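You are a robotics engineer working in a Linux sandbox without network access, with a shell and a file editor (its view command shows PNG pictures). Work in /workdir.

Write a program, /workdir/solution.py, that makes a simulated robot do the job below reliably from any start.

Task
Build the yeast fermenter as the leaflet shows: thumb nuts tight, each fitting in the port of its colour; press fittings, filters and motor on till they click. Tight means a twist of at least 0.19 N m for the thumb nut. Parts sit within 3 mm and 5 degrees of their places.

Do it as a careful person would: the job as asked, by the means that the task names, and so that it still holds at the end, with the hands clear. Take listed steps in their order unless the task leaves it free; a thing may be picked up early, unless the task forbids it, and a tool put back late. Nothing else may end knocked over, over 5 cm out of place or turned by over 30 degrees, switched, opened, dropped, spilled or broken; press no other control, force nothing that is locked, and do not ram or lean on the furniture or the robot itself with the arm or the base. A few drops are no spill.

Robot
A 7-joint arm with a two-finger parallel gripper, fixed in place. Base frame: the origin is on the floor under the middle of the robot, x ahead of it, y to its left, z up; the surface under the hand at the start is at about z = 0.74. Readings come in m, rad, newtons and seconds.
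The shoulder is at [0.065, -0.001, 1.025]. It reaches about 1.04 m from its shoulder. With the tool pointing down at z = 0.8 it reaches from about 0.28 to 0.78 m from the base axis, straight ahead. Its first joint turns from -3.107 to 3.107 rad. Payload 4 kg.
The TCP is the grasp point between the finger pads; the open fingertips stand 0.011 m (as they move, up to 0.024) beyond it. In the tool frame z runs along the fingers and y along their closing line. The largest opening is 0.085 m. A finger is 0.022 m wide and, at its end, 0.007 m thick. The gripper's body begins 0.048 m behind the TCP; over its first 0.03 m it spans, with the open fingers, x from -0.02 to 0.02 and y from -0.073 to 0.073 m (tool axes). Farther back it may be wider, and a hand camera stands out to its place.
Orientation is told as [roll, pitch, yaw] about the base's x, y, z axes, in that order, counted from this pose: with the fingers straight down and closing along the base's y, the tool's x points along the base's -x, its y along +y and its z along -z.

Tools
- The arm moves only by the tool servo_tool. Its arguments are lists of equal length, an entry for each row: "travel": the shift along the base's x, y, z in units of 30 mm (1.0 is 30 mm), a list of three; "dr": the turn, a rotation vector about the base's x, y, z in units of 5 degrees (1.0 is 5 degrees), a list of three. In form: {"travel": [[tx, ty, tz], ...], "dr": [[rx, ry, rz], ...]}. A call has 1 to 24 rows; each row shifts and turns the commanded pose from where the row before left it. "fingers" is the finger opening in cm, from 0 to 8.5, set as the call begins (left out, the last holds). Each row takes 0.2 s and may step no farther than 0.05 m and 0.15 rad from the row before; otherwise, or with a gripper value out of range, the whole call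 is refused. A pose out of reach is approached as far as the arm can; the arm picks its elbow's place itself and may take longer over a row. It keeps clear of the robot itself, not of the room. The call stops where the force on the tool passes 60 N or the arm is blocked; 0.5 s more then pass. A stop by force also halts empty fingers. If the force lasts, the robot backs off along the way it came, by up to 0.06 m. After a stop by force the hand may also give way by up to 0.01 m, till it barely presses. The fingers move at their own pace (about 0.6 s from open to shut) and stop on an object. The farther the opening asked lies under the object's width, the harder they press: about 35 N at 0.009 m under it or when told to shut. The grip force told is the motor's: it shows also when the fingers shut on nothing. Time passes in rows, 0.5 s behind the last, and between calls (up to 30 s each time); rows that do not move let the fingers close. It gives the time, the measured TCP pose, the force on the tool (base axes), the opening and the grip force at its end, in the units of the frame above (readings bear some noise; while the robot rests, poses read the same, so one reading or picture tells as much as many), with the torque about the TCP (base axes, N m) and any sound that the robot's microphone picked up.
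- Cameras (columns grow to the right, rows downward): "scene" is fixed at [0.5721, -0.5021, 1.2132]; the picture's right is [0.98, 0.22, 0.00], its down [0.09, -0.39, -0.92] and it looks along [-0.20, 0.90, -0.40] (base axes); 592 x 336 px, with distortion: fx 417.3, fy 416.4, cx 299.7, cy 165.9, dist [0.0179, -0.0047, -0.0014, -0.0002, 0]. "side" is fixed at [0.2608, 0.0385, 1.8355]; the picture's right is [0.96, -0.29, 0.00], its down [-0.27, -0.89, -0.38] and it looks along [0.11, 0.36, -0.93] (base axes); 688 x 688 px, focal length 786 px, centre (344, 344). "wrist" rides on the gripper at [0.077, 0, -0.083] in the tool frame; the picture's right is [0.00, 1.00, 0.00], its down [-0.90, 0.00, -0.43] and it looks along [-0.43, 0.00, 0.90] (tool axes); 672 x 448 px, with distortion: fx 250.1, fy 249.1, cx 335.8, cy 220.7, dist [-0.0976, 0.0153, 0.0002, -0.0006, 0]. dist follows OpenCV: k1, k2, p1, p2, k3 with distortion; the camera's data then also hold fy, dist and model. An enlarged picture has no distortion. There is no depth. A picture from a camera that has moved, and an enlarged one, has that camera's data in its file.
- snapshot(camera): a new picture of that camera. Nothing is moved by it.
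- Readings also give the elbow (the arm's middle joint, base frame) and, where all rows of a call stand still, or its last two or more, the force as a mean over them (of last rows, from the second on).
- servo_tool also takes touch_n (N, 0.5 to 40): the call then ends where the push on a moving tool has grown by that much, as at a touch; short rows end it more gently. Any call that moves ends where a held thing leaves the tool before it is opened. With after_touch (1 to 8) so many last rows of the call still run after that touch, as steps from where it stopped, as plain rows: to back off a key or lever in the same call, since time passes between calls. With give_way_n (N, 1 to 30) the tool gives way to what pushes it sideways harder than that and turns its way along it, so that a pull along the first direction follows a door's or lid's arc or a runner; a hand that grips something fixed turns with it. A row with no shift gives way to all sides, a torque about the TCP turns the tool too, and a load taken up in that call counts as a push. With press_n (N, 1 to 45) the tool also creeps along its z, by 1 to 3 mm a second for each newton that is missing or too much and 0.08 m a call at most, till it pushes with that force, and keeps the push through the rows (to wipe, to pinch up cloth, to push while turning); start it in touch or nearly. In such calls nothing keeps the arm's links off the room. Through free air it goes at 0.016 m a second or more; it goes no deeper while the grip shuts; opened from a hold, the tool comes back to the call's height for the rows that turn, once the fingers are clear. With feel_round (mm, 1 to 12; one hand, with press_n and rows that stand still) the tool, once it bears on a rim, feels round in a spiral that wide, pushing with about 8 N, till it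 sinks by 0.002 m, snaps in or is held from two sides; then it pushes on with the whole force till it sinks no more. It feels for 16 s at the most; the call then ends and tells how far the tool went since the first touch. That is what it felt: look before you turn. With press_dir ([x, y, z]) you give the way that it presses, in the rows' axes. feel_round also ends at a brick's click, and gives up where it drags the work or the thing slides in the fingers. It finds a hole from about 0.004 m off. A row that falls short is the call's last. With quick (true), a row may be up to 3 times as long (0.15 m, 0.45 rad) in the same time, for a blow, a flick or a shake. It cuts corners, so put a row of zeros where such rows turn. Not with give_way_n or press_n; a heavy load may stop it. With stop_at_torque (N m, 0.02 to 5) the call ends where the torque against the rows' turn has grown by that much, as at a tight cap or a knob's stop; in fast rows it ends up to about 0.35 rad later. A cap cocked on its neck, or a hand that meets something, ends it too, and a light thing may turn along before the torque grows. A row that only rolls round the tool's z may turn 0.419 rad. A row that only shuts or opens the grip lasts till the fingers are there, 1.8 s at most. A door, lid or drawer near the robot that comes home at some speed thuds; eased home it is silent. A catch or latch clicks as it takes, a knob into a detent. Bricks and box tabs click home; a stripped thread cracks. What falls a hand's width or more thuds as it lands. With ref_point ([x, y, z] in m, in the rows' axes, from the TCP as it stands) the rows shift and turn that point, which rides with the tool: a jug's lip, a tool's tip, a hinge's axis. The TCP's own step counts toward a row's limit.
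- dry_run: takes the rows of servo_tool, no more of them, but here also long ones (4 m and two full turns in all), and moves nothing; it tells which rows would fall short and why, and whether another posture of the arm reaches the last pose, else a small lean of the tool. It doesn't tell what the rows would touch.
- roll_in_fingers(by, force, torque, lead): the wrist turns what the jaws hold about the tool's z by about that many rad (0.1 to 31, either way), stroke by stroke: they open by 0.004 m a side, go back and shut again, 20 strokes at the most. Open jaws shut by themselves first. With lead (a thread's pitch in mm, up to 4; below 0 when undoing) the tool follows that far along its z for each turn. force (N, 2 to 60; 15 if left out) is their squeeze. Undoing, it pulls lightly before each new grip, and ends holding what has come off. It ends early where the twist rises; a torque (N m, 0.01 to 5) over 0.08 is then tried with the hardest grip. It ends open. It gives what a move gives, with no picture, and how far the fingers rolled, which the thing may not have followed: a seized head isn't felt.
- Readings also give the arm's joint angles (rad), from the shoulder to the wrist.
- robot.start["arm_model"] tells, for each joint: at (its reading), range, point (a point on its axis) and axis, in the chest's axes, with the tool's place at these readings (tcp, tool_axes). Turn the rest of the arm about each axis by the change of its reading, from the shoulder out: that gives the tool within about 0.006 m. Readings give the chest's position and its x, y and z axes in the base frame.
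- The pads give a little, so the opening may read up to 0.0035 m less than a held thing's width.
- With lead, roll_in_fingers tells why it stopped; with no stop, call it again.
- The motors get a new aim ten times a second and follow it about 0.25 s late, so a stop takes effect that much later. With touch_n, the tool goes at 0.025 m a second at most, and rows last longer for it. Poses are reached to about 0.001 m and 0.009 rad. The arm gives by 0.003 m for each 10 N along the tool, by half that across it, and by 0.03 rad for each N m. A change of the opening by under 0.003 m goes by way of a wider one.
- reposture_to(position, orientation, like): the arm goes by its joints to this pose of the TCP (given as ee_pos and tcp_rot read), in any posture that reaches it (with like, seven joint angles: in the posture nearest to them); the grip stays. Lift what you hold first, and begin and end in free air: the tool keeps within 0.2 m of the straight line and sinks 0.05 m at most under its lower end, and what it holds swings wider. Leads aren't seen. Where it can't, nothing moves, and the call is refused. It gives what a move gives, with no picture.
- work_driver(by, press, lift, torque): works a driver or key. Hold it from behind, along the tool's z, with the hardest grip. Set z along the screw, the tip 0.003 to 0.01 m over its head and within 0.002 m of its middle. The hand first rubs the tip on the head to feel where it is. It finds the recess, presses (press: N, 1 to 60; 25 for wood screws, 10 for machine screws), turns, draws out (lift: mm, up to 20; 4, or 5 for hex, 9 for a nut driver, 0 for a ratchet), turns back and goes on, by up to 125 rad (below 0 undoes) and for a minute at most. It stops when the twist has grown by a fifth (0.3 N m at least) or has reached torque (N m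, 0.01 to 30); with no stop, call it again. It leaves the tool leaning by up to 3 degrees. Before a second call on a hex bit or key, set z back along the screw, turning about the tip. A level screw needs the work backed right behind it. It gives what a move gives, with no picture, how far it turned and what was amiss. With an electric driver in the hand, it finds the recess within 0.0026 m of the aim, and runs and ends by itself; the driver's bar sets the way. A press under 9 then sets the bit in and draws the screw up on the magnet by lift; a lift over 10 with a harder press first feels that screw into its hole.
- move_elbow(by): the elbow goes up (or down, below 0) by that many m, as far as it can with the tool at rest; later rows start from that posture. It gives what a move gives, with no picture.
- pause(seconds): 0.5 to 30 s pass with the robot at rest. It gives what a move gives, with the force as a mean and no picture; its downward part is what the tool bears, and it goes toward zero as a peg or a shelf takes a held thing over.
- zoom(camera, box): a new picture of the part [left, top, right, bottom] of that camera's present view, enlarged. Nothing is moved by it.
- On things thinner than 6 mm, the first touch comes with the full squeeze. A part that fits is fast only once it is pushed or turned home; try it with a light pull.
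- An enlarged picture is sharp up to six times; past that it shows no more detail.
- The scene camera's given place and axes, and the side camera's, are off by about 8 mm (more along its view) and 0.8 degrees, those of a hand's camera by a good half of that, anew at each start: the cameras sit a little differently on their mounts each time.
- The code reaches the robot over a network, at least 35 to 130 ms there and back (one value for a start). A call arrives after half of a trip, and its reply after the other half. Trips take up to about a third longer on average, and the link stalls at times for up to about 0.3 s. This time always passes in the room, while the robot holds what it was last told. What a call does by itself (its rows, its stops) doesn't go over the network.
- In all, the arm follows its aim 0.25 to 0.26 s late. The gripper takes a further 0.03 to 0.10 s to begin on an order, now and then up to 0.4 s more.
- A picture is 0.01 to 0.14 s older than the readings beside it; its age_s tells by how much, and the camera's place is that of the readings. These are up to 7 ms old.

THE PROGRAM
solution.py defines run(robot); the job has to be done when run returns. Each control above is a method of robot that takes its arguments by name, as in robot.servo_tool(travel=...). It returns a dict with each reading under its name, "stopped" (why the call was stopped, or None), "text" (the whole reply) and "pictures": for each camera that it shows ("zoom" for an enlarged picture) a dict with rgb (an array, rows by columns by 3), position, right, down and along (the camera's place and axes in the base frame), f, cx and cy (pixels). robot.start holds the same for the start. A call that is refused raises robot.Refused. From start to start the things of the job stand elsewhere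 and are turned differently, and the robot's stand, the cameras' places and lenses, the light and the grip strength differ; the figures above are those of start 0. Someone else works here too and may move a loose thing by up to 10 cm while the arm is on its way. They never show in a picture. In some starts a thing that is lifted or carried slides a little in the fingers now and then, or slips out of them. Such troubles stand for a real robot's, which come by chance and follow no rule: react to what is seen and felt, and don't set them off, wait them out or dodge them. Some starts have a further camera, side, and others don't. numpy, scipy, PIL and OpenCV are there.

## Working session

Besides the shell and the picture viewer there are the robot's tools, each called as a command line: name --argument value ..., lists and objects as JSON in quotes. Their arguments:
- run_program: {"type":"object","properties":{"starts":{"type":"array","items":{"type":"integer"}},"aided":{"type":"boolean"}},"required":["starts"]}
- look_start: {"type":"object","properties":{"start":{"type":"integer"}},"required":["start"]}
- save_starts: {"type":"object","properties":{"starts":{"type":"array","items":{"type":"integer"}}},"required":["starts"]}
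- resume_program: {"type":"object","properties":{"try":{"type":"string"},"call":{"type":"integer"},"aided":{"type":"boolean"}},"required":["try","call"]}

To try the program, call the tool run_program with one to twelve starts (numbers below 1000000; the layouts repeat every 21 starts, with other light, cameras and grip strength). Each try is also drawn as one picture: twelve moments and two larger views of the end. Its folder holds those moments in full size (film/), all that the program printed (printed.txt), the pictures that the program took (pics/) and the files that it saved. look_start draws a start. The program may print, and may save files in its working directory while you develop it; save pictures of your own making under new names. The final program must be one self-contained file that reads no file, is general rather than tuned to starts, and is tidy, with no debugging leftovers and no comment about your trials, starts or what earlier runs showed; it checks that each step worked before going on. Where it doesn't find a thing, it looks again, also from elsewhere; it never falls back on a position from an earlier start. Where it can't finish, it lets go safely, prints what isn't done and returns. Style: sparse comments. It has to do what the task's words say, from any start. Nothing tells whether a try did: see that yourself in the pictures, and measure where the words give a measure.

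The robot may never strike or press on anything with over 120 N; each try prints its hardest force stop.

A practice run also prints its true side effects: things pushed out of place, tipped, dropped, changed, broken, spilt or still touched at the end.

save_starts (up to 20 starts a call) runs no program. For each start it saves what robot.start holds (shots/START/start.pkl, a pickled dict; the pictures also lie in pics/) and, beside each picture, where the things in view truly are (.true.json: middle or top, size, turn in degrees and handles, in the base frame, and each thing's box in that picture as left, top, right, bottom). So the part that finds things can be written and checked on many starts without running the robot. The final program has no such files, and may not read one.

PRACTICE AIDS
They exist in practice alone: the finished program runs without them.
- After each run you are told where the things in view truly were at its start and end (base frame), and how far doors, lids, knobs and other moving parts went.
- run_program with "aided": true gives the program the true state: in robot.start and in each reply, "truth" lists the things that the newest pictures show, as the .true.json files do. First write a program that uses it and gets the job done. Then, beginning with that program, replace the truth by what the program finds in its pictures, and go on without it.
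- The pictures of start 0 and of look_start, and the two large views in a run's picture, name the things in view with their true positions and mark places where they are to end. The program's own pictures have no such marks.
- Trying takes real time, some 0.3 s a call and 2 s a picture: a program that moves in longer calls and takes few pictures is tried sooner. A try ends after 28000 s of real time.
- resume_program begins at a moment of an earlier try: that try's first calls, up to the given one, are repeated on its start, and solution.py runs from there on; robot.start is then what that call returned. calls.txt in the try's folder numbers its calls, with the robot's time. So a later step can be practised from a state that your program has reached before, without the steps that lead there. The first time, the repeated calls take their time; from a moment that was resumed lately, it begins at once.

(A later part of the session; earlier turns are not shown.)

```bash
cd /workdir && cat src/c_vision.py src/e_search.py
```

```text
# ---------------------------------------------------------------- pictures

CAMERA = Pose([76.8, 0.0, -83.06], spin([0.0, np.radians(-25.5), 0.0]) @ turn(np.pi / 2))


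def fingertips(opening):
    """How far the fingertips stand beyond the TCP."""
    return np.sqrt(57.15 ** 2 - (opening / 2 - 5.5) ** 2) - 33.0


def in_hand_body(points, opening):
    x, y, back = abs(points[..., 0]), abs(points[..., 1]) - opening / 2, fingertips(opening) - points[..., 2]
    pads = (x < 12) & (y > -0.4) & (y < 15) & (back > -1)
    links = (x < 21) & (y > -1.5 - 0.6 * np.maximum(back - 40, 0) * (opening > 20)) & (back > 36)
    links &= (y < 24 + 1.3 * (back - 36)) & (y + opening / 2 < 78)
    return pads | links | ((x < 22) & (y + opening / 2 < 45) & (points[..., 2] < -46))


class Lens:
    def __init__(self, picture):
        self.focal = np.float32([picture["f"], picture.get("fy", picture["f"])])
        self.centre = np.float32([picture["cx"] - 0.5, picture["cy"] - 0.5])
        self.dist = picture.get("dist")
        self.size = np.array(picture["rgb"].shape[1::-1])

    def project(self, points):
        depth = np.maximum(points[..., 2], 1e-3)
        x, y = points[..., 0] / depth, points[..., 1] / depth
        if self.dist is not None:
            k1, k2, p1, p2, k3 = self.dist
            x, y = np.clip(x, -50, 50), np.clip(y, -50, 50)
            r2 = x * x + y * y
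            k = 1 + r2 * (k1 + r2 * (k2 + r2 * k3))
            x, y = x * k + 2 * p1 * x * y + p2 * (r2 + 2 * x * x), y * k + p1 * (r2 + 2 * y * y) + 2 * p2 * x * y
        return np.stack([x * self.focal[0] + self.centre[0], y * self.focal[1] + self.centre[1]], -1)

    def shows(self, pixels, border=3):
        return ((pixels > border) & (pixels < self.size - 1 - border)).all(-1)


def camera_axes(picture):
    u, _, vt = np.linalg.svd(np.column_stack([picture["right"], picture["down"], picture["along"]]))
    return u @ vt


def sample(image, pixels, how=cv2.INTER_LINEAR):
    pixels = np.clip(pixels, -9, 9999).astype(np.float32)
    return cv2.remap(image, pixels, None, how, borderMode=cv2.BORDER_CONSTANT)


def edge_directions(image, floor):
    """Doubled-angle direction of the colour gradient, of length near 1 on any clear edge."""
    gx, gy = (cv2.Sobel(image, cv2.CV_32F, *order, scale=1 / 8) for order in ((1, 0), (0, 1)))
    xx, yy, xy = (cv2.transform(a * b, np.ones((1, 3), np.float32)) for a, b in ((gx, gx), (gy, gy), (gx, gy)))
    strength = xx + yy + floor ** 2
    return cv2.merge([(xx - yy) / strength, 2 * xy / strength])


@lru_cache(maxsize=6)
def smoothed(view):
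    return cv2.GaussianBlur(view.rgb.astype(np.float32), (0, 0), 0.7)


@lru_cache(maxsize=3)
def edge_field(view, blur):
    return cv2.GaussianBlur(edge_directions(smoothed(view), 2.0), (0, 0), max(blur, 0.5))


class View:
    """A wrist picture, with the hand's pose and the camera's place on the hand."""

    def __init__(self, picture, hand, mount, opening):
        self.rgb, self.lens, self.hand, self.opening = picture["rgb"], Lens(picture), hand, opening
        self.mount(mount)

    def mount(self, mount):
        self.camera = self.hand @ mount
        self.to_camera = self.camera.inv()

    def project(self, points):
        return self.lens.project(self.to_camera(points))

    def scale(self, point):
        return self.lens.focal[0] / max(self.to_camera(point)[2], 20.0)

    def shows(self, points, hiding=()):
        """Which of the points lie in the picture, and behind neither the hand nor a hiding (solid, pose)."""
        shown = self.lens.shows(self.project(points))
        for other, place in hiding:
            ends, eye = place.inv()(points[shown])[:, None], place.inv()(self.camera.p)
            shown[shown] = ~other.holds(ends + (eye - ends) * np.linspace(0.07, 0.9, 56)[:, None] ** 2).any(1)
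        out = points[shown] - self.camera.p
        depths = np.minimum(np.linspace(30, 170, 36), np.linalg.norm(out, axis=1, keepdims=True) - 0.6)
        rays = self.camera.p + unit(out)[:, None] * depths[..., None]
        shown[shown] = ~in_hand_body(self.hand.inv()(rays), self.opening).any(1)
        return shown

    def outline(self, model, pose, hiding=()):
        """The model's edges that this view should show, in the model's axes."""
        points, tangents = model.edges(pose.inv()(self.camera.p))
        seen = self.shows(pose(points), hiding)
        return points[seen], tangents[seen]

    def normals(self, points, tangents):
        pixels = self.project(points)
        along = unit(self.project(points + 0.05 * tangents) - pixels)
        return pixels, np.stack([-along[..., 1], along[..., 0]], -1)

    def agreement(self, points, tangents, places, blur):
        """For each row of places, how well edges run there as they do at the points."""
        n = self.normals(points, tangents)[1]
        seen = sample(edge_field(self, round(blur, 1)), self.lens.project(places))
        return seen[..., 0] @ (n[:, 0] ** 2 - n[:, 1] ** 2) + seen[..., 1] @ (2 * n[:, 0] * n[:, 1])

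    def snap(self, points, tangents, reach):
        """The nearest strong edge across each point: pixels, normals and weights."""
        pixels, n = self.normals(points, tangents)
        along = np.stack([n[:, 1], -n[:, 0]], 1)
        steps = np.arange(-np.ceil(1.5 * reach) - 1, np.ceil(1.5 * reach) + 1.1, 0.5)
        across = pixels[:, None] + n[:, None] * steps[:, None]
        colours = sum(sample(smoothed(self), across + along[:, None] * k, cv2.INTER_CUBIC) for k in (-1.5, 0, 1.5)) / 3
        slope, steps = np.linalg.norm(colours[:, 2:] - colours[:, :-2], axis=2), steps[1:-1]
        peak = np.zeros(slope.shape, bool)
        peak[:, 1:-1] = (slope[:, 1:-1] >= slope[:, 2:]) & (slope[:, 1:-1] > slope[:, :-2])
        peak &= self.lens.shows(across[:, 1:-1], 2)
        best = (peak * np.sqrt(slope) * np.exp(-0.5 * (steps / reach) ** 2)).argmax(1).clip(1, len(steps) - 2)
        rows = np.arange(len(best))
        before, top, after = (slope[rows, best + k] for k in (-1, 0, 1))
        offset = steps[best] + 0.25 * (before - after) / np.minimum(before - 2 * top + after, -1e-6)
        found = peak[rows, best]
        return pixels + n * np.where(found, offset, 0)[:, None], n, found * np.clip((top - 1.0) / 3, 0, 1)


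def best_views(views, points, count):
    worth = {view: view.shows(points).mean() ** 2 * view.scale(points.mean(0)) for view in views}
    return [view for view in sorted(worth, key=worth.get)[-count:] if worth[view]]


def settle(residuals, x, weights, tolerance):
    """Robust least squares; x is in units of its prior spread."""
    for _ in range(3):
        r = residuals(x)
        J = np.stack([(residuals(x + 1e-3 * e) - r) / 1e-3 for e in np.eye(len(x))], 1)
        w = weights / (1 + (r / tolerance) ** 2) ** 2
        x = x - np.linalg.solve(J.T @ (J * w[:, None]) + np.eye(len(x)), J.T @ (w * r) + x)
    return x


class Freedom:
    """How far a pose may be off: shifts and turns in the given axes, about a pivot."""

    def __init__(self, pose, spread, axes=np.eye(3), pivot=None):
        self.pose, self.spread, self.axes = pose, np.array(spread, float), axes
        self.pivot = pose.p if pivot is None else pivot

    def at(self, change):
        return self.pose.turned(self.axes @ change[3:], self.pivot).shifted(self.axes @ change[:3])

    def scores(self, views, model, changes, blur, hiding=()):
        R = spin(changes[:, 3:] @ self.axes.T)
        origins = R @ (self.pose.p - self.pivot) + self.pivot + changes[:, :3] @ self.axes.T
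        score = np.zeros(len(changes))
        for view in views:
            points, tangents = view.outline(model, self.pose, hiding)
            if len(points):
                stride = 1 + len(points) // 200
                points, tangents = points[::stride], tangents[::stride]
                turns = (view.to_camera.R @ R @ self.pose.R).astype(np.float32)
                for rows in np.array_split(np.arange(len(R)), 1 + len(R) // 2000):
                    places = (turns[rows].reshape(-1, 3) @ points.T.astype(np.float32)).reshape(len(rows), 3, -1)
                    places += view.to_camera(origins[rows])[..., None]
                    score[rows] += stride * view.agreement(self.pose(points), tangents @ self.pose.R.T, np.swapaxes(places, 1, 2),
                                                           blur * view.scale(self.pose(points.mean(0))))
        return score


def grid(*ranges):
    """All combinations of changes, from a (reach, step) or None for each of the six freedoms."""
    axes = [np.zeros(1) if r is None else np.arange(-int(r[0] / r[1]), int(r[0] / r[1]) + 1) * r[1] for r in ranges]
    return np.stack(np.meshgrid(*axes, indexing="ij"), -1).reshape(-1, 6)


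def refine(views, model, freedom, change, hiding=(), reaches=(1.2, 0.7, 0.4, 0.3)):
    """Pulls the model onto the edges; gives its pose and the share of its edges that are there."""
    x = change / np.maximum(freedom.spread, 1e-9)
    shown = [(view, *view.outline(model, freedom.at(change), hiding)) for view in views]
    shown = [(view, points, tangents) for view, points, tangents in shown if len(points) > 15]
    if not shown:
        return freedom.pose, 0.0
    scales = [view.scale(freedom.at(change)(points.mean(0))) for view, points, _ in shown]
    for reach in reaches:
        pose = freedom.at(x * freedom.spread)
        snapped = [view.snap(pose(points), tangents @ pose.R.T, max(reach * scale, 1.2))
                   for (view, points, tangents), scale in zip(shown, scales)]

        def residuals(x):
            moved = freedom.at(x * freedom.spread)
            return np.concatenate([((view.project(moved(points)) - pixels) * n).sum(1) / max(0.3 * scale, 1.0)
                                   for (view, points, _), (pixels, n, _), scale in zip(shown, snapped, scales)])

        weights = np.concatenate([w for _, _, w in snapped])
        x = settle(residuals, x, weights, max(reach / 0.3, 1.0))
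    return freedom.at(x * freedom.spread), float(np.mean(weights * (abs(residuals(x)) < 0.9)))


def fit(views, model, freedom, changes=None, blur=0.6, hiding=(), tries=3):
    """Refines the best few of the changes."""
    starts = [np.zeros(6)]
    if changes is not None:
        score, lever = freedom.scores(views, model, changes, blur, hiding), 0.4 * model.height + model.radius
        starts = []
        while len(starts) < tries and score.max() > -np.inf:
            starts.append(changes[score.argmax()])
            score[(abs(changes - starts[-1]) * np.repeat([1, lever], 3)).max(1) < 3.5 * blur] = -np.inf
    return max((refine(views, model, freedom, start, hiding) for start in starts), key=lambda found: found[1])


def calibrate(views, model, pose, mount):
    """The camera's place on the hand, from several views of one still thing."""
    spread = np.array([6, 6, 9, 0.01, 0.01, 0.01, 5, 5, 0.5, 0, 0, 0.05])
    freedom = Freedom(pose, spread[6:])

    def apply(x):
        change = x * spread
        moved = mount @ Pose(change[:3], spin(change[3:6]))
        for view in views:
            view.mount(moved)
        return moved, freedom.at(change[6:])

    # Each view is matched by itself first, since the camera's error displaces the thing differently in each.
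    x, snapped, shown = np.zeros(12), [], []
    for view in views:
        alone = Freedom(pose, [9, 9, 9, 0.02, 0.02, 0.05])
        seen, _ = fit([view], model, alone, grid((15, 1.5), (15, 1.5), (6, 6), None, None, (0.04, 0.04)), 1.1)
        shown.append(view.outline(model, seen))
        snapped.append(view.snap(seen(shown[-1][0]), shown[-1][1] @ seen.R.T, 1.5))

    def residuals(x):
        seen = apply(x)[1]
        return np.concatenate([((view.project(seen(points)) - pixels) * n).sum(1)
                               for view, (points, _), (pixels, n, _) in zip(views, shown, snapped)])

    for tolerance in (50, 6, 2, 1, 1):
        weights = np.concatenate([w for _, _, w in snapped])
        x = settle(residuals, x, weights, tolerance)
        moved, seen = apply(x)
        if tolerance <= 2:
            snapped = [view.snap(seen(points), tangents @ seen.R.T, 1.3) for view, (points, tangents) in zip(views, shown)]
    still = Freedom(seen, np.zeros(6))
    return moved, seen, min(refine([view], model, still, np.zeros(6), reaches=(0.3,))[1] for view in views)


# ---------------------------------------------------------------- finding things

HUES = dict(red=(3, 11), orange=(24, 10), yellow=(47, 12), green=(132, 26), blue=(218, 22))
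BENCH_COLOUR = np.float32([86, 104, 88])


def ramp(value, low, high):
    return np.clip((value - low) / (high - low), 0, 1)


def greenness(rgb):
    return 1 - (rgb[..., 0] + rgb[..., 2]) / (2 * rgb[..., 1] + 1)


def white_balance(views):
    """Gains that bring the bench to its usual colour."""
    pixels = np.concatenate([view.rgb[::8, ::8].reshape(-1, 3) for view in views]).astype(np.float32)
    bench = pixels[(greenness(pixels) > 0.08) & (pixels[:, 1] > 45)]
    return BENCH_COLOUR / np.median(bench, 0) if len(bench) > 100 else np.ones(3, np.float32)


def likeness(rgb, colour):
    """From 0 to 1, how well balanced pixels match a named colour."""
    hue, saturation, value = cv2.split(cv2.cvtColor(rgb, cv2.COLOR_RGB2HSV))
    if colour == "black":
        return ramp(value, 90, 70) * ramp(value * saturation, 26, 16)
    if colour == "bench":
        return ramp(greenness(rgb), 0.09, 0.13) * ramp(greenness(rgb), 0.34, 0.28) * ramp(value, 45, 60)
    if colour in ("white", "steel"):
        bright = ramp(value, 65, 95) if colour == "white" else ramp(value, 40, 60)
        return bright * ramp(saturation, 0.28, 0.2) * ramp(greenness(rgb), 0.09, 0.06)
    middle, spread = HUES[colour]
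    off = 180 - abs(abs(hue - middle) - 180)
    return ramp(off, spread + 4, spread - 2) * ramp(saturation, 0.27, 0.38) * ramp(value, 30, 45)


def colour_matches(views, points, colour, gains, hiding=()):
    """The mean likeness at each point, over the views that show it, and which points any view shows."""
    shown = np.array([view.shows(points, hiding) for view in views])
    matches = [likeness(sample(smoothed(view), view.project(points)[None]) * gains, colour)[0] for view in views]
    return (shown * matches).sum(0) / np.maximum(shown.sum(0), 1), shown.any(0)


def matched(image, kernel):
    return fftconvolve(image, kernel, "same")


class Look(NamedTuple):
    """What marks a standing thing from above: rims (radius, height), and a face (colour, inner, outer, height)."""
    rims: tuple
    face: tuple = ()


class Map:
    """Pictures laid flat on level planes over a square of the bench."""
    CELL, BLOCK = 1.25, 8

    def __init__(self, views, middle, reach, gains):
        self.views, self.gains = views, gains
        blocks = int(np.ceil(reach / self.CELL / self.BLOCK))
        steps = (np.arange(2 * blocks) - blocks + 0.5) * self.BLOCK * self.CELL
        self.points = np.stack(np.broadcast_arrays(middle[0] + steps, middle[1] + steps[:, None], 0.0), -1)
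        self.corner = self.points[0, 0] - np.array([1, 1, 0]) * (self.BLOCK - 1) / 2 * self.CELL
        self.size = 2 * blocks * self.BLOCK

    def layer(self, z, feature, depth):
        """The mean of a feature of the pictures, as they show the plane at this height."""
        total, count = np.zeros((depth, self.size, self.size), np.float32), np.full((self.size, self.size), 0.25, np.float32)
        points = self.points + z * UP
        for view in self.views:
            shown = view.shows(points).astype(np.uint8)
            x, y, w, h = cv2.boundingRect(shown)
            if min(w, h) < 2:
                continue
            pixels = cv2.resize(view.project(points[y:y + h, x:x + w]).astype(np.float32), (w * self.BLOCK, h * self.BLOCK))
            weight = cv2.resize(np.pad(np.float32(shown[y:y + h, x:x + w]), 1), None, fx=self.BLOCK, fy=self.BLOCK)
            weight = ramp(weight[self.BLOCK:-self.BLOCK, self.BLOCK:-self.BLOCK], 0.7, 1.0)
            flat = cv2.GaussianBlur(cv2.transform(np.float32(sample(view.rgb, pixels)), np.diag(self.gains)), (0, 0), 0.8)
            area = np.s_[..., y * self.BLOCK:(y + h) * self.BLOCK, x * self.BLOCK:(x + w) * self.BLOCK]
            total[area] += weight * np.array(cv2.split(feature(flat)))
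            count[area] += weight
        return total / count

    def colour(self, z, colour):
        return self.layer(z, lambda flat: likeness(flat, colour), 1)[0]

    def point(self, cell, z):
        return self.corner + [cell[0] * self.CELL, cell[1] * self.CELL, z]

    def around(self, radius):
        steps = np.arange(-int(radius / self.CELL), int(radius / self.CELL) + 1, dtype=np.float32) * self.CELL
        return np.hypot(steps, steps[:, None]), np.arctan2(steps[:, None], steps)

    @lru_cache(maxsize=2)
    def scores(self, look, z, blur):
        score = 0.0
        for height in {height for _, height in look.rims}:
            directions = self.layer(z + height, lambda flat: edge_directions(flat, 2.0), 2)
            radii = [radius for radius, level in look.rims if level == height]
            out, angle = self.around(max(radii) + 3 * blur)
            bands = [np.exp(-0.5 * ((out - radius) / blur) ** 2) for radius in radii]
            band = sum(band / band.sum() for band in bands) / len(look.rims)
            score += matched(directions[0], band * np.cos(2 * angle)) + matched(directions[1], band * np.sin(2 * angle))
        if look.face:
            colour, inner, outer, height = look.face
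            out = self.around(outer)[0]
            face = np.float32((out >= inner) & (out <= outer))
            score *= matched(self.colour(z + height, colour), face / face.sum())
        return score

    @cached_property
    def bare(self):
        return np.uint8(cv2.blur(self.colour(BENCH, "bench"), (5, 5)) > 0.6)

    @cached_property
    def bench(self):
        cells = cv2.findNonZero(cv2.morphologyEx(self.bare, cv2.MORPH_OPEN, np.ones((15, 15), np.uint8)))
        return np.ones_like(self.bare) if cells is None else cv2.fillConvexPoly(0 * self.bare, cv2.convexHull(cells), 1)

    def peaks(self, score, least, apart, count, z=BENCH):
        score, found = np.float32(score * self.bench), []
        while len(found) < count and score.max() > least:
            cell = cv2.minMaxLoc(score)[3]
            found.append(self.point(cell, z))
            cv2.circle(score, cell, int(apart / self.CELL), -1, -1)
        return found

    def candidates(self, look, z, taken, blur):
        """The likeliest places for a thing standing at this height, away from the taken (point, radius) spots."""
        score = self.scores(look, z, blur) * self.bench
        for point, radius in taken:
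            cv2.circle(score, np.round((point - self.corner)[:2] / self.CELL).astype(int), int(radius / self.CELL), -1, -1)
        return self.peaks(score, max(0.06, 0.45 * score.max()), max(8, look.rims[0][0] / 2), 6, z)

    def changes(self, earlier):
        """Where something lies that an earlier map of the same square does not show."""
        now, then = (cv2.merge(list(chart.layer(BENCH + 8, lambda flat: flat, 3))) for chart in (self, earlier))
        near = np.ones((3, 3), np.uint8)
        change = (np.maximum(now - cv2.dilate(then, near), cv2.erode(then, near) - now) / (now + then + 20)).max(-1)
        return ramp(change, 0.04, 0.1) * (1 - likeness(now, "bench")) * (np.minimum(now, then).max(-1) > 5) * self.bench

    def newcomers(self, earlier, model):
        """The places where a change could be this model."""
        disc = np.exp(-(self.around(0.7 * model.size)[0] / (0.5 * model.size)) ** 4)
        area = matched(self.changes(earlier), disc) * self.CELL ** 2
        return self.peaks(area, 4 * model.size, 0.35 * model.size + 12, 40)

    @cached_property
    def room(self):
        return cv2.distanceTransform(self.bare, cv2.DIST_L2, 5) * self.CELL

    def room_round(self, points):
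        return sample(self.room, (points - self.corner)[None, :, :2] / self.CELL).min()

    def clearings(self, radius):
        """Places well within reach where the bench is bare that far round."""
        out = np.linalg.norm((self.points - SHOULDER)[..., :2], axis=-1)
        return self.peaks(self.room * (abs(cv2.resize(out, self.room.shape) - 480) < 160), radius, 50, 18)

    def card(self, base):
        """Obstacles for the leaflet, which leans back from the front edge of the largest pale patch behind the base."""
        pale = cv2.blur(self.colour(BENCH, "white"), (17, 17)) > 0.5
        patches = cv2.findContours(pale.astype(np.uint8), cv2.RETR_EXTERNAL, cv2.CHAIN_APPROX_SIMPLE)[0]
        middles = [base.inv()(self.point(patch[:, 0].mean(0), BENCH)) for patch in patches]
        patches = [patch for patch, (x, y, _) in zip(patches, middles) if y > 140 and x < 0.4 * y]
        if not patches:
            return []
        hull = cv2.approxPolyDP(cv2.convexHull(max(patches, key=cv2.contourArea)), 8, True)[:, 0]
        corners = np.array([self.point(cell, 0.0) for cell in hull])
        a, b = max(zip(corners, np.roll(corners, -1, 0)), key=lambda edge: (edge[1] - edge[0]) @ base.R[:, 0])
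        back = np.cross(UP, unit(b - a))
        return [prism(a + d * back, b + d * back, BENCH + min(2.1 * (d + 10), 290), 10) for d in range(8, 170, 18)]
```

```bash
cd /workdir && cat dev/t6.py dev/t5.py dev/hooks.py dev/exp8.py dev/exp13.py dev/build.py; ls runs | tail -15; ls runs/023_start104 | tail -30
```

```text
exec(open('/workdir/dev/t5.py').read())
def cks(d): return sorted(glob.glob(d+'/ck_*.pkl'),key=lambda s:int(s.split('_')[-1][:-4]))
def views_at(d,calls,mount):
    V=[]
    with open(d+'/views.pkl','rb') as f:
        while True:
            try: r=pickle.load(f)
            except EOFError: break
            if r[0] in calls: V.append(mkview(r,mount))
            if r[0]>=max(calls): break
    return V
def restand(job,P):
    card=[prism(np.array([*o[:2],0]),np.array([*o[2:4],0]),o[5],10) for o in job.stands if len(o)==6 and o[4]==10]
    if job.stands and len(job.stands[0])==7: job.stands=Obstacles(job.stands); return
    rack,block,tray=([P[n] for n in ns] for ns in (("red probe","green probe","yellow probe","sparger"),("shaft","condenser","plug"),("lower impeller","upper impeller","spacer","orange filter","blue filter")))
    job.stands=Obstacles(stand_under(rack,(-75,-25,25,75),(222,33,RACK_TOP),(222,74,5))+stand_under(block,(-55,0,55),(171,50,BLOCK_TOP))+tray_under(tray)+card)
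def job_at(d,call=None):
    C=cks(d); first=load(C[1]); job=first if call is None else load([c for c in C if int(c.split('_')[-1][:-4])<=call][-1])
    restand(job,first.parts); job.unseen=[]; job.failed=[]; job.held=None
    return job
def plan_all(job):
    out=[]; P=job.parts
    seats={"shaft":(29.5,0),"lower impeller":(63.5,38),"spacer":(77.5,23),"upper impeller":(105.5,0),"glass":(22.3,0),"cage":(30,28),"gasket":(133.3,0),"head plate":(145,0)}
    for name,step in job.steps():
        if name not in P: continue
        p=P[name]; a=step.args
        try: g=job.plan_grip(p)
        except Trouble: out.append(name+' NOGRIP'); continue
        r1=clearance(g(hand_cloud(p.opening)),job.obstacles(p)); job.held,job.in_hand=p,g.inv()@p.pose; stop=0
        if name in seats: seat=job.base.pose@Pose(seats[name][0]*UP); stop=seats[name][1]
        elif 'nut' in name: seat=job.base.pose@Pose(a[2]+NUT_START*UP)
        else: seat=P[a[2]].pose@Pose(a[3])
        yaws=np.arange(0,2*np.pi-0.01,p.period if p.model in (PLATE,CAGE) else np.pi/12)
        h=job.choose([(job.hand_for(seat@Pose(stop*UP,turn(y))),0) for y in yaws],p.opening,lift=40)
        if h is None: out.append(name+' NOSEAT'); job.held=None; p.rest(seat,p.stem,True); continue
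        r2=clearance(h(hand_cloud(p.opening)),job.obstacles()); tilt=180-np.degrees(g.lean)
        if min(r1,r2)<3 or tilt>1 or Posture(h).awkward: out.append(f'{name} t{tilt:.0f} {r1:.1f}/{r2:.1f}')
        p.rest((h@job.in_hand).raised(-stop),p.stem,True); job.held=None
    return out
exec(open('/workdir/dev/data.py').read())
def thaw(x):
    if isinstance(x, tuple) and len(x) == 3 and isinstance(x[0], str) and x[0] == 'POSE': return Pose(x[1], x[2])
    if isinstance(x, dict): return {k: thaw(v) for k, v in x.items()}
    return x
class R_:
    Refused=Exception
    def __init__(s,st): s.start=st
def load(path):
    s = thaw(pickle.load(open(path, 'rb')))
    job = Job(R_(dict(s['reply'], pictures=pickle.load(open('/workdir/shots/0/start.pkl', 'rb'))['pictures'])))
    job.__dict__.update(s['job']); job.arm.__dict__.update(s['arm'])
    for n, p in s['parts'].items(): job.parts[n].__dict__.update(p)
    return job


# ---- dev hooks
import pickle, time, re, os, sys, traceback
np.set_printoptions(precision=2, suppress=True, linewidth=200)
COUNT = [0]
FITS = []
T0 = time.time()
TRUTH = {}
JOB = [None]
LOG = open('log.txt', 'w', buffering=1)
def log(*a): print(*a, file=LOG)


class Spy:
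    def __init__(self, robot):
        self._r = robot; self.start = robot.start; self.Refused = robot.Refused

    def __getattr__(self, name):
        def f(**k):
            try: r = getattr(self._r, name)(**k)
            except self.Refused as e:
                COUNT[0] += 1; log(f'  #{COUNT[0]} REFUSED {name} {e}'); raise
            COUNT[0] += 1
            if r.get('truth') is not None: TRUTH[COUNT[0]] = r['truth']
            if name not in ('zoom', 'snapshot'):
                known = ('time_s','ee_pos','tcp_rot','force','mean force','ft_torque','grip_width','finger_force','joint angles','elbow','joints allow','chest')
                extra = [l for l in r['text'].split('\n') if l and not l.startswith(known)]
                o = {a: (round(b, 2) if isinstance(b, float) else b) for a, b in k.items() if a not in ('travel', 'dr', 'position', 'orientation', 'like') and b is not None}
                log(f"  #{COUNT[0]} t={r['time_s']:.0f}/{time.time()-T0:.0f} {name[:5]}{len(k.get('travel',[]))} {o or ''} p={np.round(np.array(r['ee_pos'])*1000,1).tolist()} F={r.get('mean force',r['force'])} T={r['ft_torque']} w={r['grip_width']*1000:.1f}/{r['finger_force']:.0f} j3,7={r['joint angles'][2]:.1f},{r['joint angles'][6]:.1f}", (r['stopped'] or '')[:90], [e[:300] for e in extra if not e.startswith('stopped in row')] or '')
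            return r
        return f


def overlay(v, model, pose, hiding=()):
    im = (255*(v.rgb/255.)**0.8).astype(np.uint8)[...,::-1].copy(); P, T = v.outline(model, pose, hiding)
    if len(P):
        sc = v.scale(pose(P.mean(0))); px, n, w = v.snap(pose(P), T@pose.R.T, max(1.2, 0.3*sc)); uv = v.project(pose(P))
        ok = (abs(((uv-px)*n).sum(1)) < 0.9*max(1, 0.3*sc)) & (w > 0.4)
        for u, o in zip(uv, ok): cv2.circle(im, tuple(np.round(u*16).astype(int)), 12, (255,255,0) if o else (255,0,255), -1, cv2.LINE_AA, 4)
    return im


def mname(model):
    return next((k for k, v in globals().items() if v is model and k.isupper()), 'X')


_fit, _vinit = fit, View.__init__
def _vi(self, picture, hand, mount, opening):
    _vinit(self, picture, hand, mount, opening); self.call = COUNT[0]
    with open('views.pkl', 'ab') as f:
        pickle.dump((COUNT[0], {k: (cv2.imencode('.png', v)[1] if k == 'rgb' else v) for k, v in picture.items()}, hand.p, hand.R, opening, mount.p, mount.R), f)
View.__init__ = _vi
QUIET = [0]
TN = dict(SHAFT='shaft', IMPELLER='impeller', SPACER='spacer', GLASS='glass', CAGE='cage', GASKET='gasket', PLATE='plate', NUT='nut', PROBE='probe', THIN_PROBE='probe', SPARGER='sparger', CONDENSER='condenser', PLUG='plug', FILTER='filter', MOTOR='motor', BASE='base')


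def true_off(model, pose, call):
    c = pose([0, 11.3 if model is PLATE else 0, model.height / 2])
    ts = [t for t in TRUTH.get(call, []) if TN.get(mname(model), '?') in t['name']]
    if not ts: return ''
    t = min(ts, key=lambda t: np.linalg.norm(np.array(t['centre']) * 1000 - c))
    return f"err={c - np.array(t['centre']) * 1000} ttilt={t['tilt']}"


def fit(views, model, freedom, changes=None, blur=0.6, hiding=(), *a, **k):
    pose, share = _fit(views, model, freedom, changes, blur, hiding, *a, **k)
    if QUIET[0]: return pose, share
    P = lambda p: (p.p, p.R)
    who = traceback.extract_stack()[-2].name
    if who == 'match': who = WHO[0]
    if not views: return pose, share
    FITS.append(dict(model=mname(model), who=who, views=[(v.call, P(v.hand), P(v.camera), v.opening) for v in views], pose=P(pose), share=share,
                     start=P(freedom.pose), spread=freedom.spread, axes=freedom.axes, pivot=freedom.pivot, hiding=[(mname(m), P(p)) for m, p in hiding], truth=TRUTH.get(views[-1].call)))
    log(f'  fit@{views[-1].call} {who} {mname(model)} {share:.2f} at={pose.p} d={freedom.axes.T @ (pose.p - freedom.pose.p)} r={np.degrees(freedom.axes.T @ twist(pose.R @ freedom.pose.R.T))}', true_off(model, pose, views[-1].call))
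    cv2.imwrite(f'fit_{views[-1].call:03d}_{mname(model)}.jpg', overlay(views[-1], model, pose, hiding)) if who != '<genexpr>' else 0
    pickle.dump(FITS, open('fits.pkl', 'wb'))
    return pose, share


def traced(cls, name, quiet=False, show=lambda self, a, r: r):
    old = getattr(cls, name)
    def new(self, *a, **k):
        QUIET[0] += quiet
        try: r = old(self, *a, **k)
        finally: QUIET[0] -= quiet
        log(f' {name}', *[x.name for x in a if isinstance(x, Part)], show(self, a, r))
        return r
    setattr(cls, name, new)
traced(Bench, 'find', True, lambda s, a, r: (r, a[0].pose and (a[0].pose.p, round(np.degrees(wrap(a[0].pose.yaw))))))
traced(Bench, 'examine', False, lambda s, a, r: f'{r[0]:.2f} {a[2]}')
traced(Bench, 'calibrate', True, lambda s, a, r: (r, (CAMERA.inv() @ s.arm.mount).p))
traced(Bench, 'choose', False, lambda s, a, r: r and f'roll={Posture(r).roll:.1f}{"!" if Posture(r).awkward else ""} tilt={180-np.degrees(r.lean):.0f} room={clearance(r(hand_cloud(a[1])), s.obstacles(a[2] if len(a) > 2 else None)):.1f} reach={Posture(r).margin:.0f}')
traced(Job, 'insert', False, lambda s, a, r: f'{s.height_over(a[0]):.1f} miss={(s.carried.p - a[0].p)[:2]} lean={np.degrees(s.carried.lean):.1f}')
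traced(Job, 'screw')
def pstr(p): return p and f'{p.p} lean={np.degrees(p.lean):.0f} az={np.degrees(bearing(p.R[:, 2])):.0f}'
traced(Bench, 'identify', True, lambda s, a, r: [round(float(m), 2) for m, _ in r] + [a[2][:2].round()])
def _shown(s, a, r):
    if r: cv2.imwrite(f'insp_{COUNT[0]:03d}.jpg', np.hstack([overlay(v, a[0].model, a[0].pose) for v in LAST[0]]))
    m, pose, share = max(MERITS, key=lambda e: e[0], default=(0, None, 0)); MERITS.clear()
    if pose and not r: cv2.imwrite(f'nope_{COUNT[0]:03d}.jpg', np.hstack([overlay(v, a[0].model, pose) for v in LAST[0]]))
    pose = a[0].pose if r else pose
    return f'@{COUNT[0]} {a[1][:2].round()} {r} merit={m:.2f}/{share:.2f} {pstr(pose)} ' + (true_off(a[0].model, pose, COUNT[0]) if pose else '')
MERITS = []
_match = Bench.match
def _m(self, part, views, *a, **k):
    who = WHO[0] = sys._getframe(1).f_code.co_name
    m, pose = _match(self, part, views, *a, **k)
    if who == 'inspect': MERITS.append((m, pose, 0))
    if not QUIET[0]: log(f'   merit {m:.2f}')
    return m, pose
Bench.match = _m
WHO = [None]
traced(Bench, 'follow_base', False, lambda s, a, r: (s.base.pose.p, s.base.pose.yaw))
traced(Arm, 'unwind')
traced(Bench, 'inspect', True, _shown)
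LAST = [None]
traced(Bench, 'look_round', False, lambda s, a, r: LAST.__setitem__(0, r) or len(r))
traced(Job, 'pick', False, lambda s, a, r: f'slant={180 - np.degrees(s.in_hand.lean):.0f} tilt={180 - np.degrees(s.arm.hand.lean):.0f}')
traced(Job, 'set_down')
traced(Job, 'recover')
_tinit = Trouble.__init__
def _ti(self, *a): _tinit(self, *a); log('TROUBLE', *a); TROUBLES.append(f'#{COUNT[0]} {str(a[0])[:70]}')
Trouble.__init__ = _ti
TROUBLES = []


def freeze(x):
    if isinstance(x, Pose): return ('POSE', x.p, x.R)
    if isinstance(x, Obstacles): return list(x)
    if isinstance(x, Map): return ('MAP', [(getattr(v, 'folder', os.getcwd()), v.call) for v in x.views], x.gains)
    if isinstance(x, dict): return {k: freeze(v) for k, v in x.items()}
    return x
def thaw(x):
    if isinstance(x, tuple) and len(x) == 3 and isinstance(x[0], str) and x[0] == 'POSE': return Pose(x[1], x[2])
    if isinstance(x, dict): return {k: thaw(v) for k, v in x.items()}
    return x


def checkpoint(job, tag):
    s = dict(count=COUNT[0], tag=tag, job={k: v for k, v in job.__dict__.items() if k not in ('arm', 'parts', 'held', 'base', 'plate', 'glass')}, held=job.held and job.held.name,
             parts={n: {k: v for k, v in p.__dict__.items() if k in ('pose', 'placed', 'sunk', 'home')} for n, p in job.parts.items()},
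             arm={k: v for k, v in job.arm.__dict__.items() if k in ('aim', 'mount')}, reply={k: v for k, v in job.arm.reply.items() if k != 'pictures'})
    pickle.dump(freeze(s), open(f'ck_{COUNT[0]}.pkl', 'wb'))
    log(f'== {COUNT[0]} {tag}')


def load_views(folder, calls, mount):
    out = []
    with open(folder + '/views.pkl', 'rb') as f:
        while len(out) < len(calls):
            c, pic, p, R, op, *_ = pickle.load(f)
            if c in calls:
                n, COUNT[0] = COUNT[0], c
                out.append(View(dict(pic, rgb=cv2.imdecode(pic['rgb'], 1)), Pose(p, R), mount, op)); COUNT[0] = n
    return out


def restore(robot, path):
    s = thaw(pickle.load(open(path, 'rb')))
    robot.start = dict(s['reply'], pictures=pickle.load(open('/workdir/shots/0/start.pkl', 'rb'))['pictures'])
    job = Job(robot); job.__dict__.update(s['job']); job.arm.__dict__.update(s['arm']); job.stands = Obstacles(job.stands); COUNT[0] = s['count']
    for n, p in s['parts'].items(): job.parts[n].__dict__.update(p)
    for k in ('first_map', 'last_map'):
        if m := s['job'].get(k): setattr(job, k, Map(load_views(os.path.dirname(path), [c for _, c in m[1]], job.arm.mount), job.middle, 600, m[2]))
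    job.held = job.parts[s['held']] if s['held'] else None
    return job, s['tag']


def dev_run(robot, skip=(), until=None, go_on=()):
    pickle.dump(robot.start.get('truth'), open('truth.pkl', 'wb'))
    robot = Spy(robot)
    job, tag = restore(robot, RESUME) if RESUME else (Job(robot), None)
    name = None
    try:
        for name, step in job.steps():
            if tag and name != tag: continue
            tag = None
            if name.startswith(skip): continue
            checkpoint(job, name)
            try: step()
            except Trouble:
                if not name.endswith(go_on): raise
                log('FAILED', name); TROUBLES.insert(0, 'FAILED ' + name); job.withdraw()
            if name == until: break
        end = 'END'
    except Trouble as e:
        end = f'GAVE UP at {name}'
    except Exception:
        log(traceback.format_exc()); end = f'CRASH at {name} ' + traceback.format_exc()[-200:]
    with suppress(Exception): job.withdraw()
    pickle.dump(TRUTH, open('truths.pkl', 'wb'))
    log(end); print(end, f'{time.time()-T0:.0f}s cpu {time.process_time():.0f}', [t for t in TROUBLES if 'left the tool' not in t][:4])
def run(robot):
    dev_run(robot)
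def forced(robot, names, p, limit=900):
    """Lets a part fall once, somewhere on its first carry."""
    rng = np.random.default_rng(int(abs(robot.start['ee_pos'][0] * 1e5)) + SEED)
    todo = {n for n in names if rng.random() < p}
    log('WILL DROP', todo)
    armed, began = [None], [0]
    follow, bring, install, insp = Arm.follow, Job.bring, Job.install, Bench.inspect
    def new_bring(self, *a):
        if self.held.name in todo: todo.discard(self.held.name); armed[0] = self
        return bring(self, *a)
    def new_follow(self, poses, opening=None, **k):
        job = armed[0]
        if job is None or len(poses) < 6: return follow(self, poses, opening, **k)
        armed[0] = None
        n = int(rng.integers(1, len(poses) - 3))
        if r := follow(self, poses[:n]): return r
        log('DROP', job.held.name, f'{n}/{len(poses)}', job.carried.p - BENCH * UP, f'to base {gap(job.carried.p, job.base.pose.p):.0f}')
        follow(self, [self.aim] * 3, job.held.opening + 6)
        follow(self, [self.aim.raised(20), self.aim.raised(40)] + [self.aim.raised(40)] * 2)
        follow(self, [self.aim], 0)
        return 'the held thing left the tool (forced)'
    def new_install(self, *a):
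        began[0] = time.time()
        return install(self, *a)
    def new_inspect(self, *a):
        if time.time() - began[0] > limit: raise Trouble('dev time limit')
        return insp(self, *a)
    search = Bench.search
    def new_search(self, *a):
        if time.time() - began[0] > limit: raise Trouble('dev time limit')
        return search(self, *a)
    Arm.follow, Job.bring, Job.install, Bench.inspect, Bench.search = new_follow, new_bring, new_install, new_inspect, new_search
    return rng
SEED = 0
EARLY = ['shaft', 'lower impeller', 'spacer', 'upper impeller', 'cage', 'gasket', 'head plate', 'nut 1', 'nut 2', 'nut 3']
LATE = ['yellow probe', 'green probe', 'red probe', 'plug', 'condenser', 'sparger', 'orange filter', 'blue filter', 'motor']
def run(robot):
    early = int(abs(robot.start['ee_pos'][1] * 1e4)) % 2
    forced(robot, EARLY if early else LATE, 0.6, 700)
    dev_run(robot, skip=('tight',), until='nut 3' if early else None, go_on=('impeller', 'spacer', 'cage', 'gasket', '1', '2', '3', 'probe', 'plug', 'condenser', 'sparger', 'filter', 'shaft'))
import sys,glob
# build.py final | build.py EXPFILE [RESUME_CK]
src=''.join(open(f).read() for f in sorted(glob.glob('/workdir/src/*.py')))
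if sys.argv[1]!='final':
    src+=open('/workdir/dev/hooks.py').read()+f"RESUME = {repr(sys.argv[2]) if len(sys.argv)>2 else None}\n"+open(sys.argv[1]).read()
open('/workdir/solution.py','w').write(src.rstrip()+'\n'); compile(src,'s','exec')
022_start7
022_start8
022_start9
023_start100
023_start101
023_start102
023_start103
023_start104
023_start105
023_start106
023_start107
023_start108
023_start109
023_start110
023_start111
fit_185_NUT.jpg
fit_191_NUT.jpg
fit_193_NUT.jpg
fit_199_NUT.jpg
fit_205_NUT.jpg
fit_207_NUT.jpg
fit_214_NUT.jpg
fit_220_NUT.jpg
fit_227_NUT.jpg
fit_235_NUT.jpg
fit_243_NUT.jpg
fit_249_NUT.jpg
fit_255_NUT.jpg
fit_261_NUT.jpg
fit_268_NUT.jpg
fit_274_NUT.jpg
fit_278_PLATE.jpg
fit_280_THIN_PROBE.jpg
fit_286_THIN_PROBE.jpg
fit_291_THIN_PROBE.jpg
fit_293_PROBE.jpg
fits.pkl
insp_332.jpg
log.txt
pics
printed.txt
solution.py
truth.pkl
truths.pkl
views.pkl
```

```bash
cd /workdir && sed -n '/== 291/,$p' runs/023_start104/log.txt | cut -c1-230 | grep -v examine | head -70
```

```text
== 291 green probe
 choose green probe roll=0.0 tilt=10 room=6.7 reach=52
  #292 t=1076/2861 servo12 {'fingers': 3.0} p=[670.6, 333.8, 954.1] F=[0.24, -0.06, -0.3] T=[0.0, 0.03, 0.0] w=29.9/0 j3,7=-0.1,0.0  
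  fit@293 measure PROBE 0.84 at=[681.99 338.9  762.  ] d=[ 0.01 -0.19  0.  ] r=[0. 0. 0.] err=[-0.01 -0.1   0.  ] ttilt=0
   merit 1.53
 choose green probe roll=0.0 tilt=10 room=6.7 reach=52
  #294 t=1079/2865 servo7 {'fingers': 3.0} p=[676.9, 336.3, 923.2] F=[-0.01, 0.06, -0.1] T=[-0.02, -0.01, 0.03] w=29.9/0 j3,7=-0.1,-0.0  
  #295 t=1082/2867 servo12 {'touch_n': 8} p=[682.4, 339.7, 891.4] F=[0.2, 0.2, 0.6] T=[0.01, 0.02, -0.05] w=29.9/0 j3,7=-0.1,-0.0  
  #296 t=1083/2869 servo1 {'fingers': 0.0} p=[682.5, 339.8, 891.5] F=[0.16, 0.11, -0.18] T=[0.0, -0.02, 0.0] w=18.4/32 j3,7=-0.1,-0.0  
  #297 t=1085/2871 servo6  p=[683.8, 337.6, 1007.5] F=[-0.7, 0.5, -1.2] T=[0.03, 0.03, 0.02] w=18.4/33 j3,7=-0.1,0.0  
 pick green probe slant=10 tilt=10
 choose roll=-1.3 tilt=10 room=7.6 reach=108
  #298 t=1088/2875 servo20  p=[525.1, 425.1, 1035.2] F=[-1.4, 1.6, -0.1] T=[-0.22, -0.18, -0.01] w=0.0/26 j3,7=0.1,-0.7 stopped in row 12: the held thing left the tool; the commanded pose is now the measured on ['heard: thud']
TROUBLE the arm stopped on its way: stopped in row 12: the held thing left the tool; the commanded pose is now the measured one
  #299 t=1090/2877 servo4 {'fingers': 3.0} p=[527.0, 422.8, 1035.7] F=[0.06, 0.03, 0.26] T=[0.0, -0.01, 0.03] w=30.1/0 j3,7=0.1,-0.7  
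  #300 t=1091/2878 servo3  p=[518.2, 421.8, 1083.0] F=[-0.4, 0.7, -0.7] T=[-0.03, 0.03, -0.02] w=30.1/0 j3,7=0.1,-0.7  
 recover green probe False
  #301 t=1094/2880 servo11 {'fingers': 8.5} p=[509.7, 131.1, 1030.9] F=[-0.19, -0.29, -0.18] T=[0.01, -0.01, -0.01] w=85.4/0 j3,7=0.1,0.0  
  #304 t=1096/2885 servo9 {'fingers': 8.5} p=[409.9, 314.2, 1032.1] F=[-0.07, 0.44, -0.02] T=[0.01, -0.01, 0.0] w=85.4/0 j3,7=-0.2,-0.0  
  #307 t=1099/2890 servo9 {'fingers': 8.5} p=[231.0, 435.7, 1029.0] F=[-0.02, 0.0, 0.2] T=[-0.01, 0.03, 0.05] w=85.4/0 j3,7=-0.4,-0.1  
  #310 t=1102/2896 servo9 {'fingers': 8.5} p=[22.2, 468.8, 1030.5] F=[-0.29, 0.13, -0.29] T=[-0.04, -0.01, -0.04] w=85.4/0 j3,7=-0.6,-0.2  
  #313 t=1104/2901 servo8 {'fingers': 8.5} p=[12.2, 349.1, 1047.5] F=[-0.11, 0.0, -0.02] T=[0.02, -0.03, 0.01] w=85.4/0 j3,7=-0.6,-0.1  
  #314 t=1105/2901 move_0 {'by': 0.3} p=[12.1, 349.2, 1047.5] F=[0.0, 0.3, -0.7] T=[-0.03, -0.01, 0.01] w=85.4/0 j3,7=-0.6,-0.1  ['out of reach, approached as far as the arm can: row 1']
  #315 t=1106/2903 servo4  p=[14.5, 350.6, 1046.7] F=[-0.07, -0.28, -0.17] T=[0.01, 0.02, 0.0] w=85.4/0 j3,7=-0.6,-0.1  
  #318 t=1109/2908 servo8 {'fingers': 8.5} p=[185.9, 330.3, 1047.2] F=[0.17, 0.22, -0.2] T=[0.0, 0.04, 0.02] w=85.4/0 j3,7=-0.4,-0.1  
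  #321 t=1111/2912 servo8 {'fingers': 8.5} p=[324.7, 235.4, 1045.1] F=[0.47, 0.22, -0.2] T=[0.0, -0.01, 0.0] w=85.4/0 j3,7=-0.2,-0.0  
  #324 t=1114/2917 servo8 {'fingers': 8.5} p=[404.9, 81.8, 1046.9] F=[0.03, -0.1, -0.17] T=[0.02, -0.03, 0.0] w=85.4/0 j3,7=0.0,0.0  
 identify green probe [0.32, 0.27, 0.0, array([500., 451.])]
 identify green probe [0.82, 0.65, 0.2, array([500., 451.])]
 identify green probe [0.62, 0.62, 0.27, array([501., 392.])]
 identify green probe [1.22, 1.18, 0.39, array([501., 392.])]
 choose roll=-1.3 tilt=0 room=30.0 reach=97
  #327 t=1121/2930 servo12  p=[518.8, 370.9, 936.8] F=[-0.02, 0.38, -0.09] T=[0.02, 0.01, 0.0] w=85.4/0 j3,7=0.2,-1.2  
 choose roll=0.0 tilt=0 room=30.0 reach=97
  #329 t=1125/2934 servo14  p=[518.0, 371.5, 939.4] F=[-0.1, -0.1, 0.04] T=[0.01, 0.01, 0.0] w=85.4/0 j3,7=-0.1,-0.1  
 choose roll=1.3 tilt=0 room=30.0 reach=97
  #331 t=1128/2939 servo14  p=[519.0, 371.8, 938.5] F=[-0.15, -0.06, 0.4] T=[0.02, 0.02, 0.0] w=85.4/0 j3,7=-0.4,1.1  
 look_round 3
 identify green probe [1.1, 1.06, 0.29, array([518., 371.])]
 identify green probe [1.21, 0.95, 0.3, array([518., 371.])]
 identify green probe [1.15, 0.93, 0.36, array([518., 371.])]
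 inspect green probe @332 [518. 371.] True merit=1.25/0.00 [584.66 360.36 749.1 ] lean=90 az=172 err=[0.39 1.22 1.1 ] ttilt=88
 choose green probe None
TROUBLE there is no way to reach the green probe
  #333 t=1141/2961 servo4 {'fingers': 3.0} p=[518.9, 371.8, 938.6] F=[0.1, 0.11, 0.09] T=[0.02, -0.03, 0.03] w=29.7/0 j3,7=-0.4,1.1  
  #334 t=1142/2962 servo3  p=[519.6, 372.4, 990.1] F=[-0.4, -1.0, 0.2] T=[-0.01, 0.02, -0.03] w=29.7/0 j3,7=-0.4,1.1  
 recover green probe False
 choose green probe None
TROUBLE there is no way to reach the green probe
  #335 t=1144/2963 servo4 {'fingers': 3.0} p=[519.6, 372.3, 989.3] F=[-0.2, 0.02, 0.05] T=[-0.03, -0.02, -0.01] w=29.7/0 j3,7=-0.4,1.1  
  #336 t=1145/2964 servo3  p=[519.3, 371.6, 1037.6] F=[0.4, 0.7, -0.4] T=[0.0, 0.01, -0.04] w=29.7/0 j3,7=-0.4,1.1  
 recover green probe False
 choose green probe None
TROUBLE there is no way to reach the green probe
  #337 t=1147/2965 servo4 {'fingers': 3.0} p=[518.7, 372.3, 1037.5] F=[0.16, -0.21, -0.13] T=[0.02, 0.0, 0.02] w=29.7/0 j3,7=-0.4,1.1  
  #338 t=1148/2967 servo3  p=[519.8, 373.6, 1087.8] F=[-0.7, -0.2, -0.4] T=[0.0, 0.02, 0.02] w=29.7/0 j3,7=-0.4,1.2  
 recover green probe False
 choose green probe None
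TROUBLE there is no way to reach the green probe
  #339 t=1150/2968 servo4 {'fingers': 3.0} p=[519.7, 373.5, 1087.9] F=[0.1, 0.04, -0.01] T=[0.03, -0.02, 0.01] w=29.7/0 j3,7=-0.4,1.2  
  #340 t=1151/2969 servo3  p=[520.0, 371.3, 1140.7] F=[0.1, -0.2, -0.4] T=[-0.06, 0.02, 0.01] w=29.7/0 j3,7=-0.4,1.2  
 recover green probe False
 choose green probe None
TROUBLE there is no way to reach the green probe
  #341 t=1152/2970 servo4 {'fingers': 3.0} p=[519.9, 371.0, 1140.3] F=[-0.02, 0.2, 0.06] T=[-0.03, 0.0, 0.01] w=29.7/0 j3,7=-0.4,1.2  
  #342 t=1153/2971 servo3  p=[518.2, 369.8, 1147.0] F=[0.1, -0.2, -0.6] T=[-0.01, 0.03, 0.0] w=29.7/0 j3,7=-0.0,1.3  ['out of reach, approached as far as the arm can: row 1 (row 1: joint 6 at its end (1 is at the shoulder); short 
 recover green probe False
 choose green probe None
TROUBLE there is no way to reach the green probe
  #343 t=1155/2972 servo4 {'fingers': 3.0} p=[518.2, 369.8, 1146.8] F=[-0.04, -0.03, -0.21] T=[-0.05, -0.01, 0.0] w=29.7/0 j3,7=-0.0,1.3  
```

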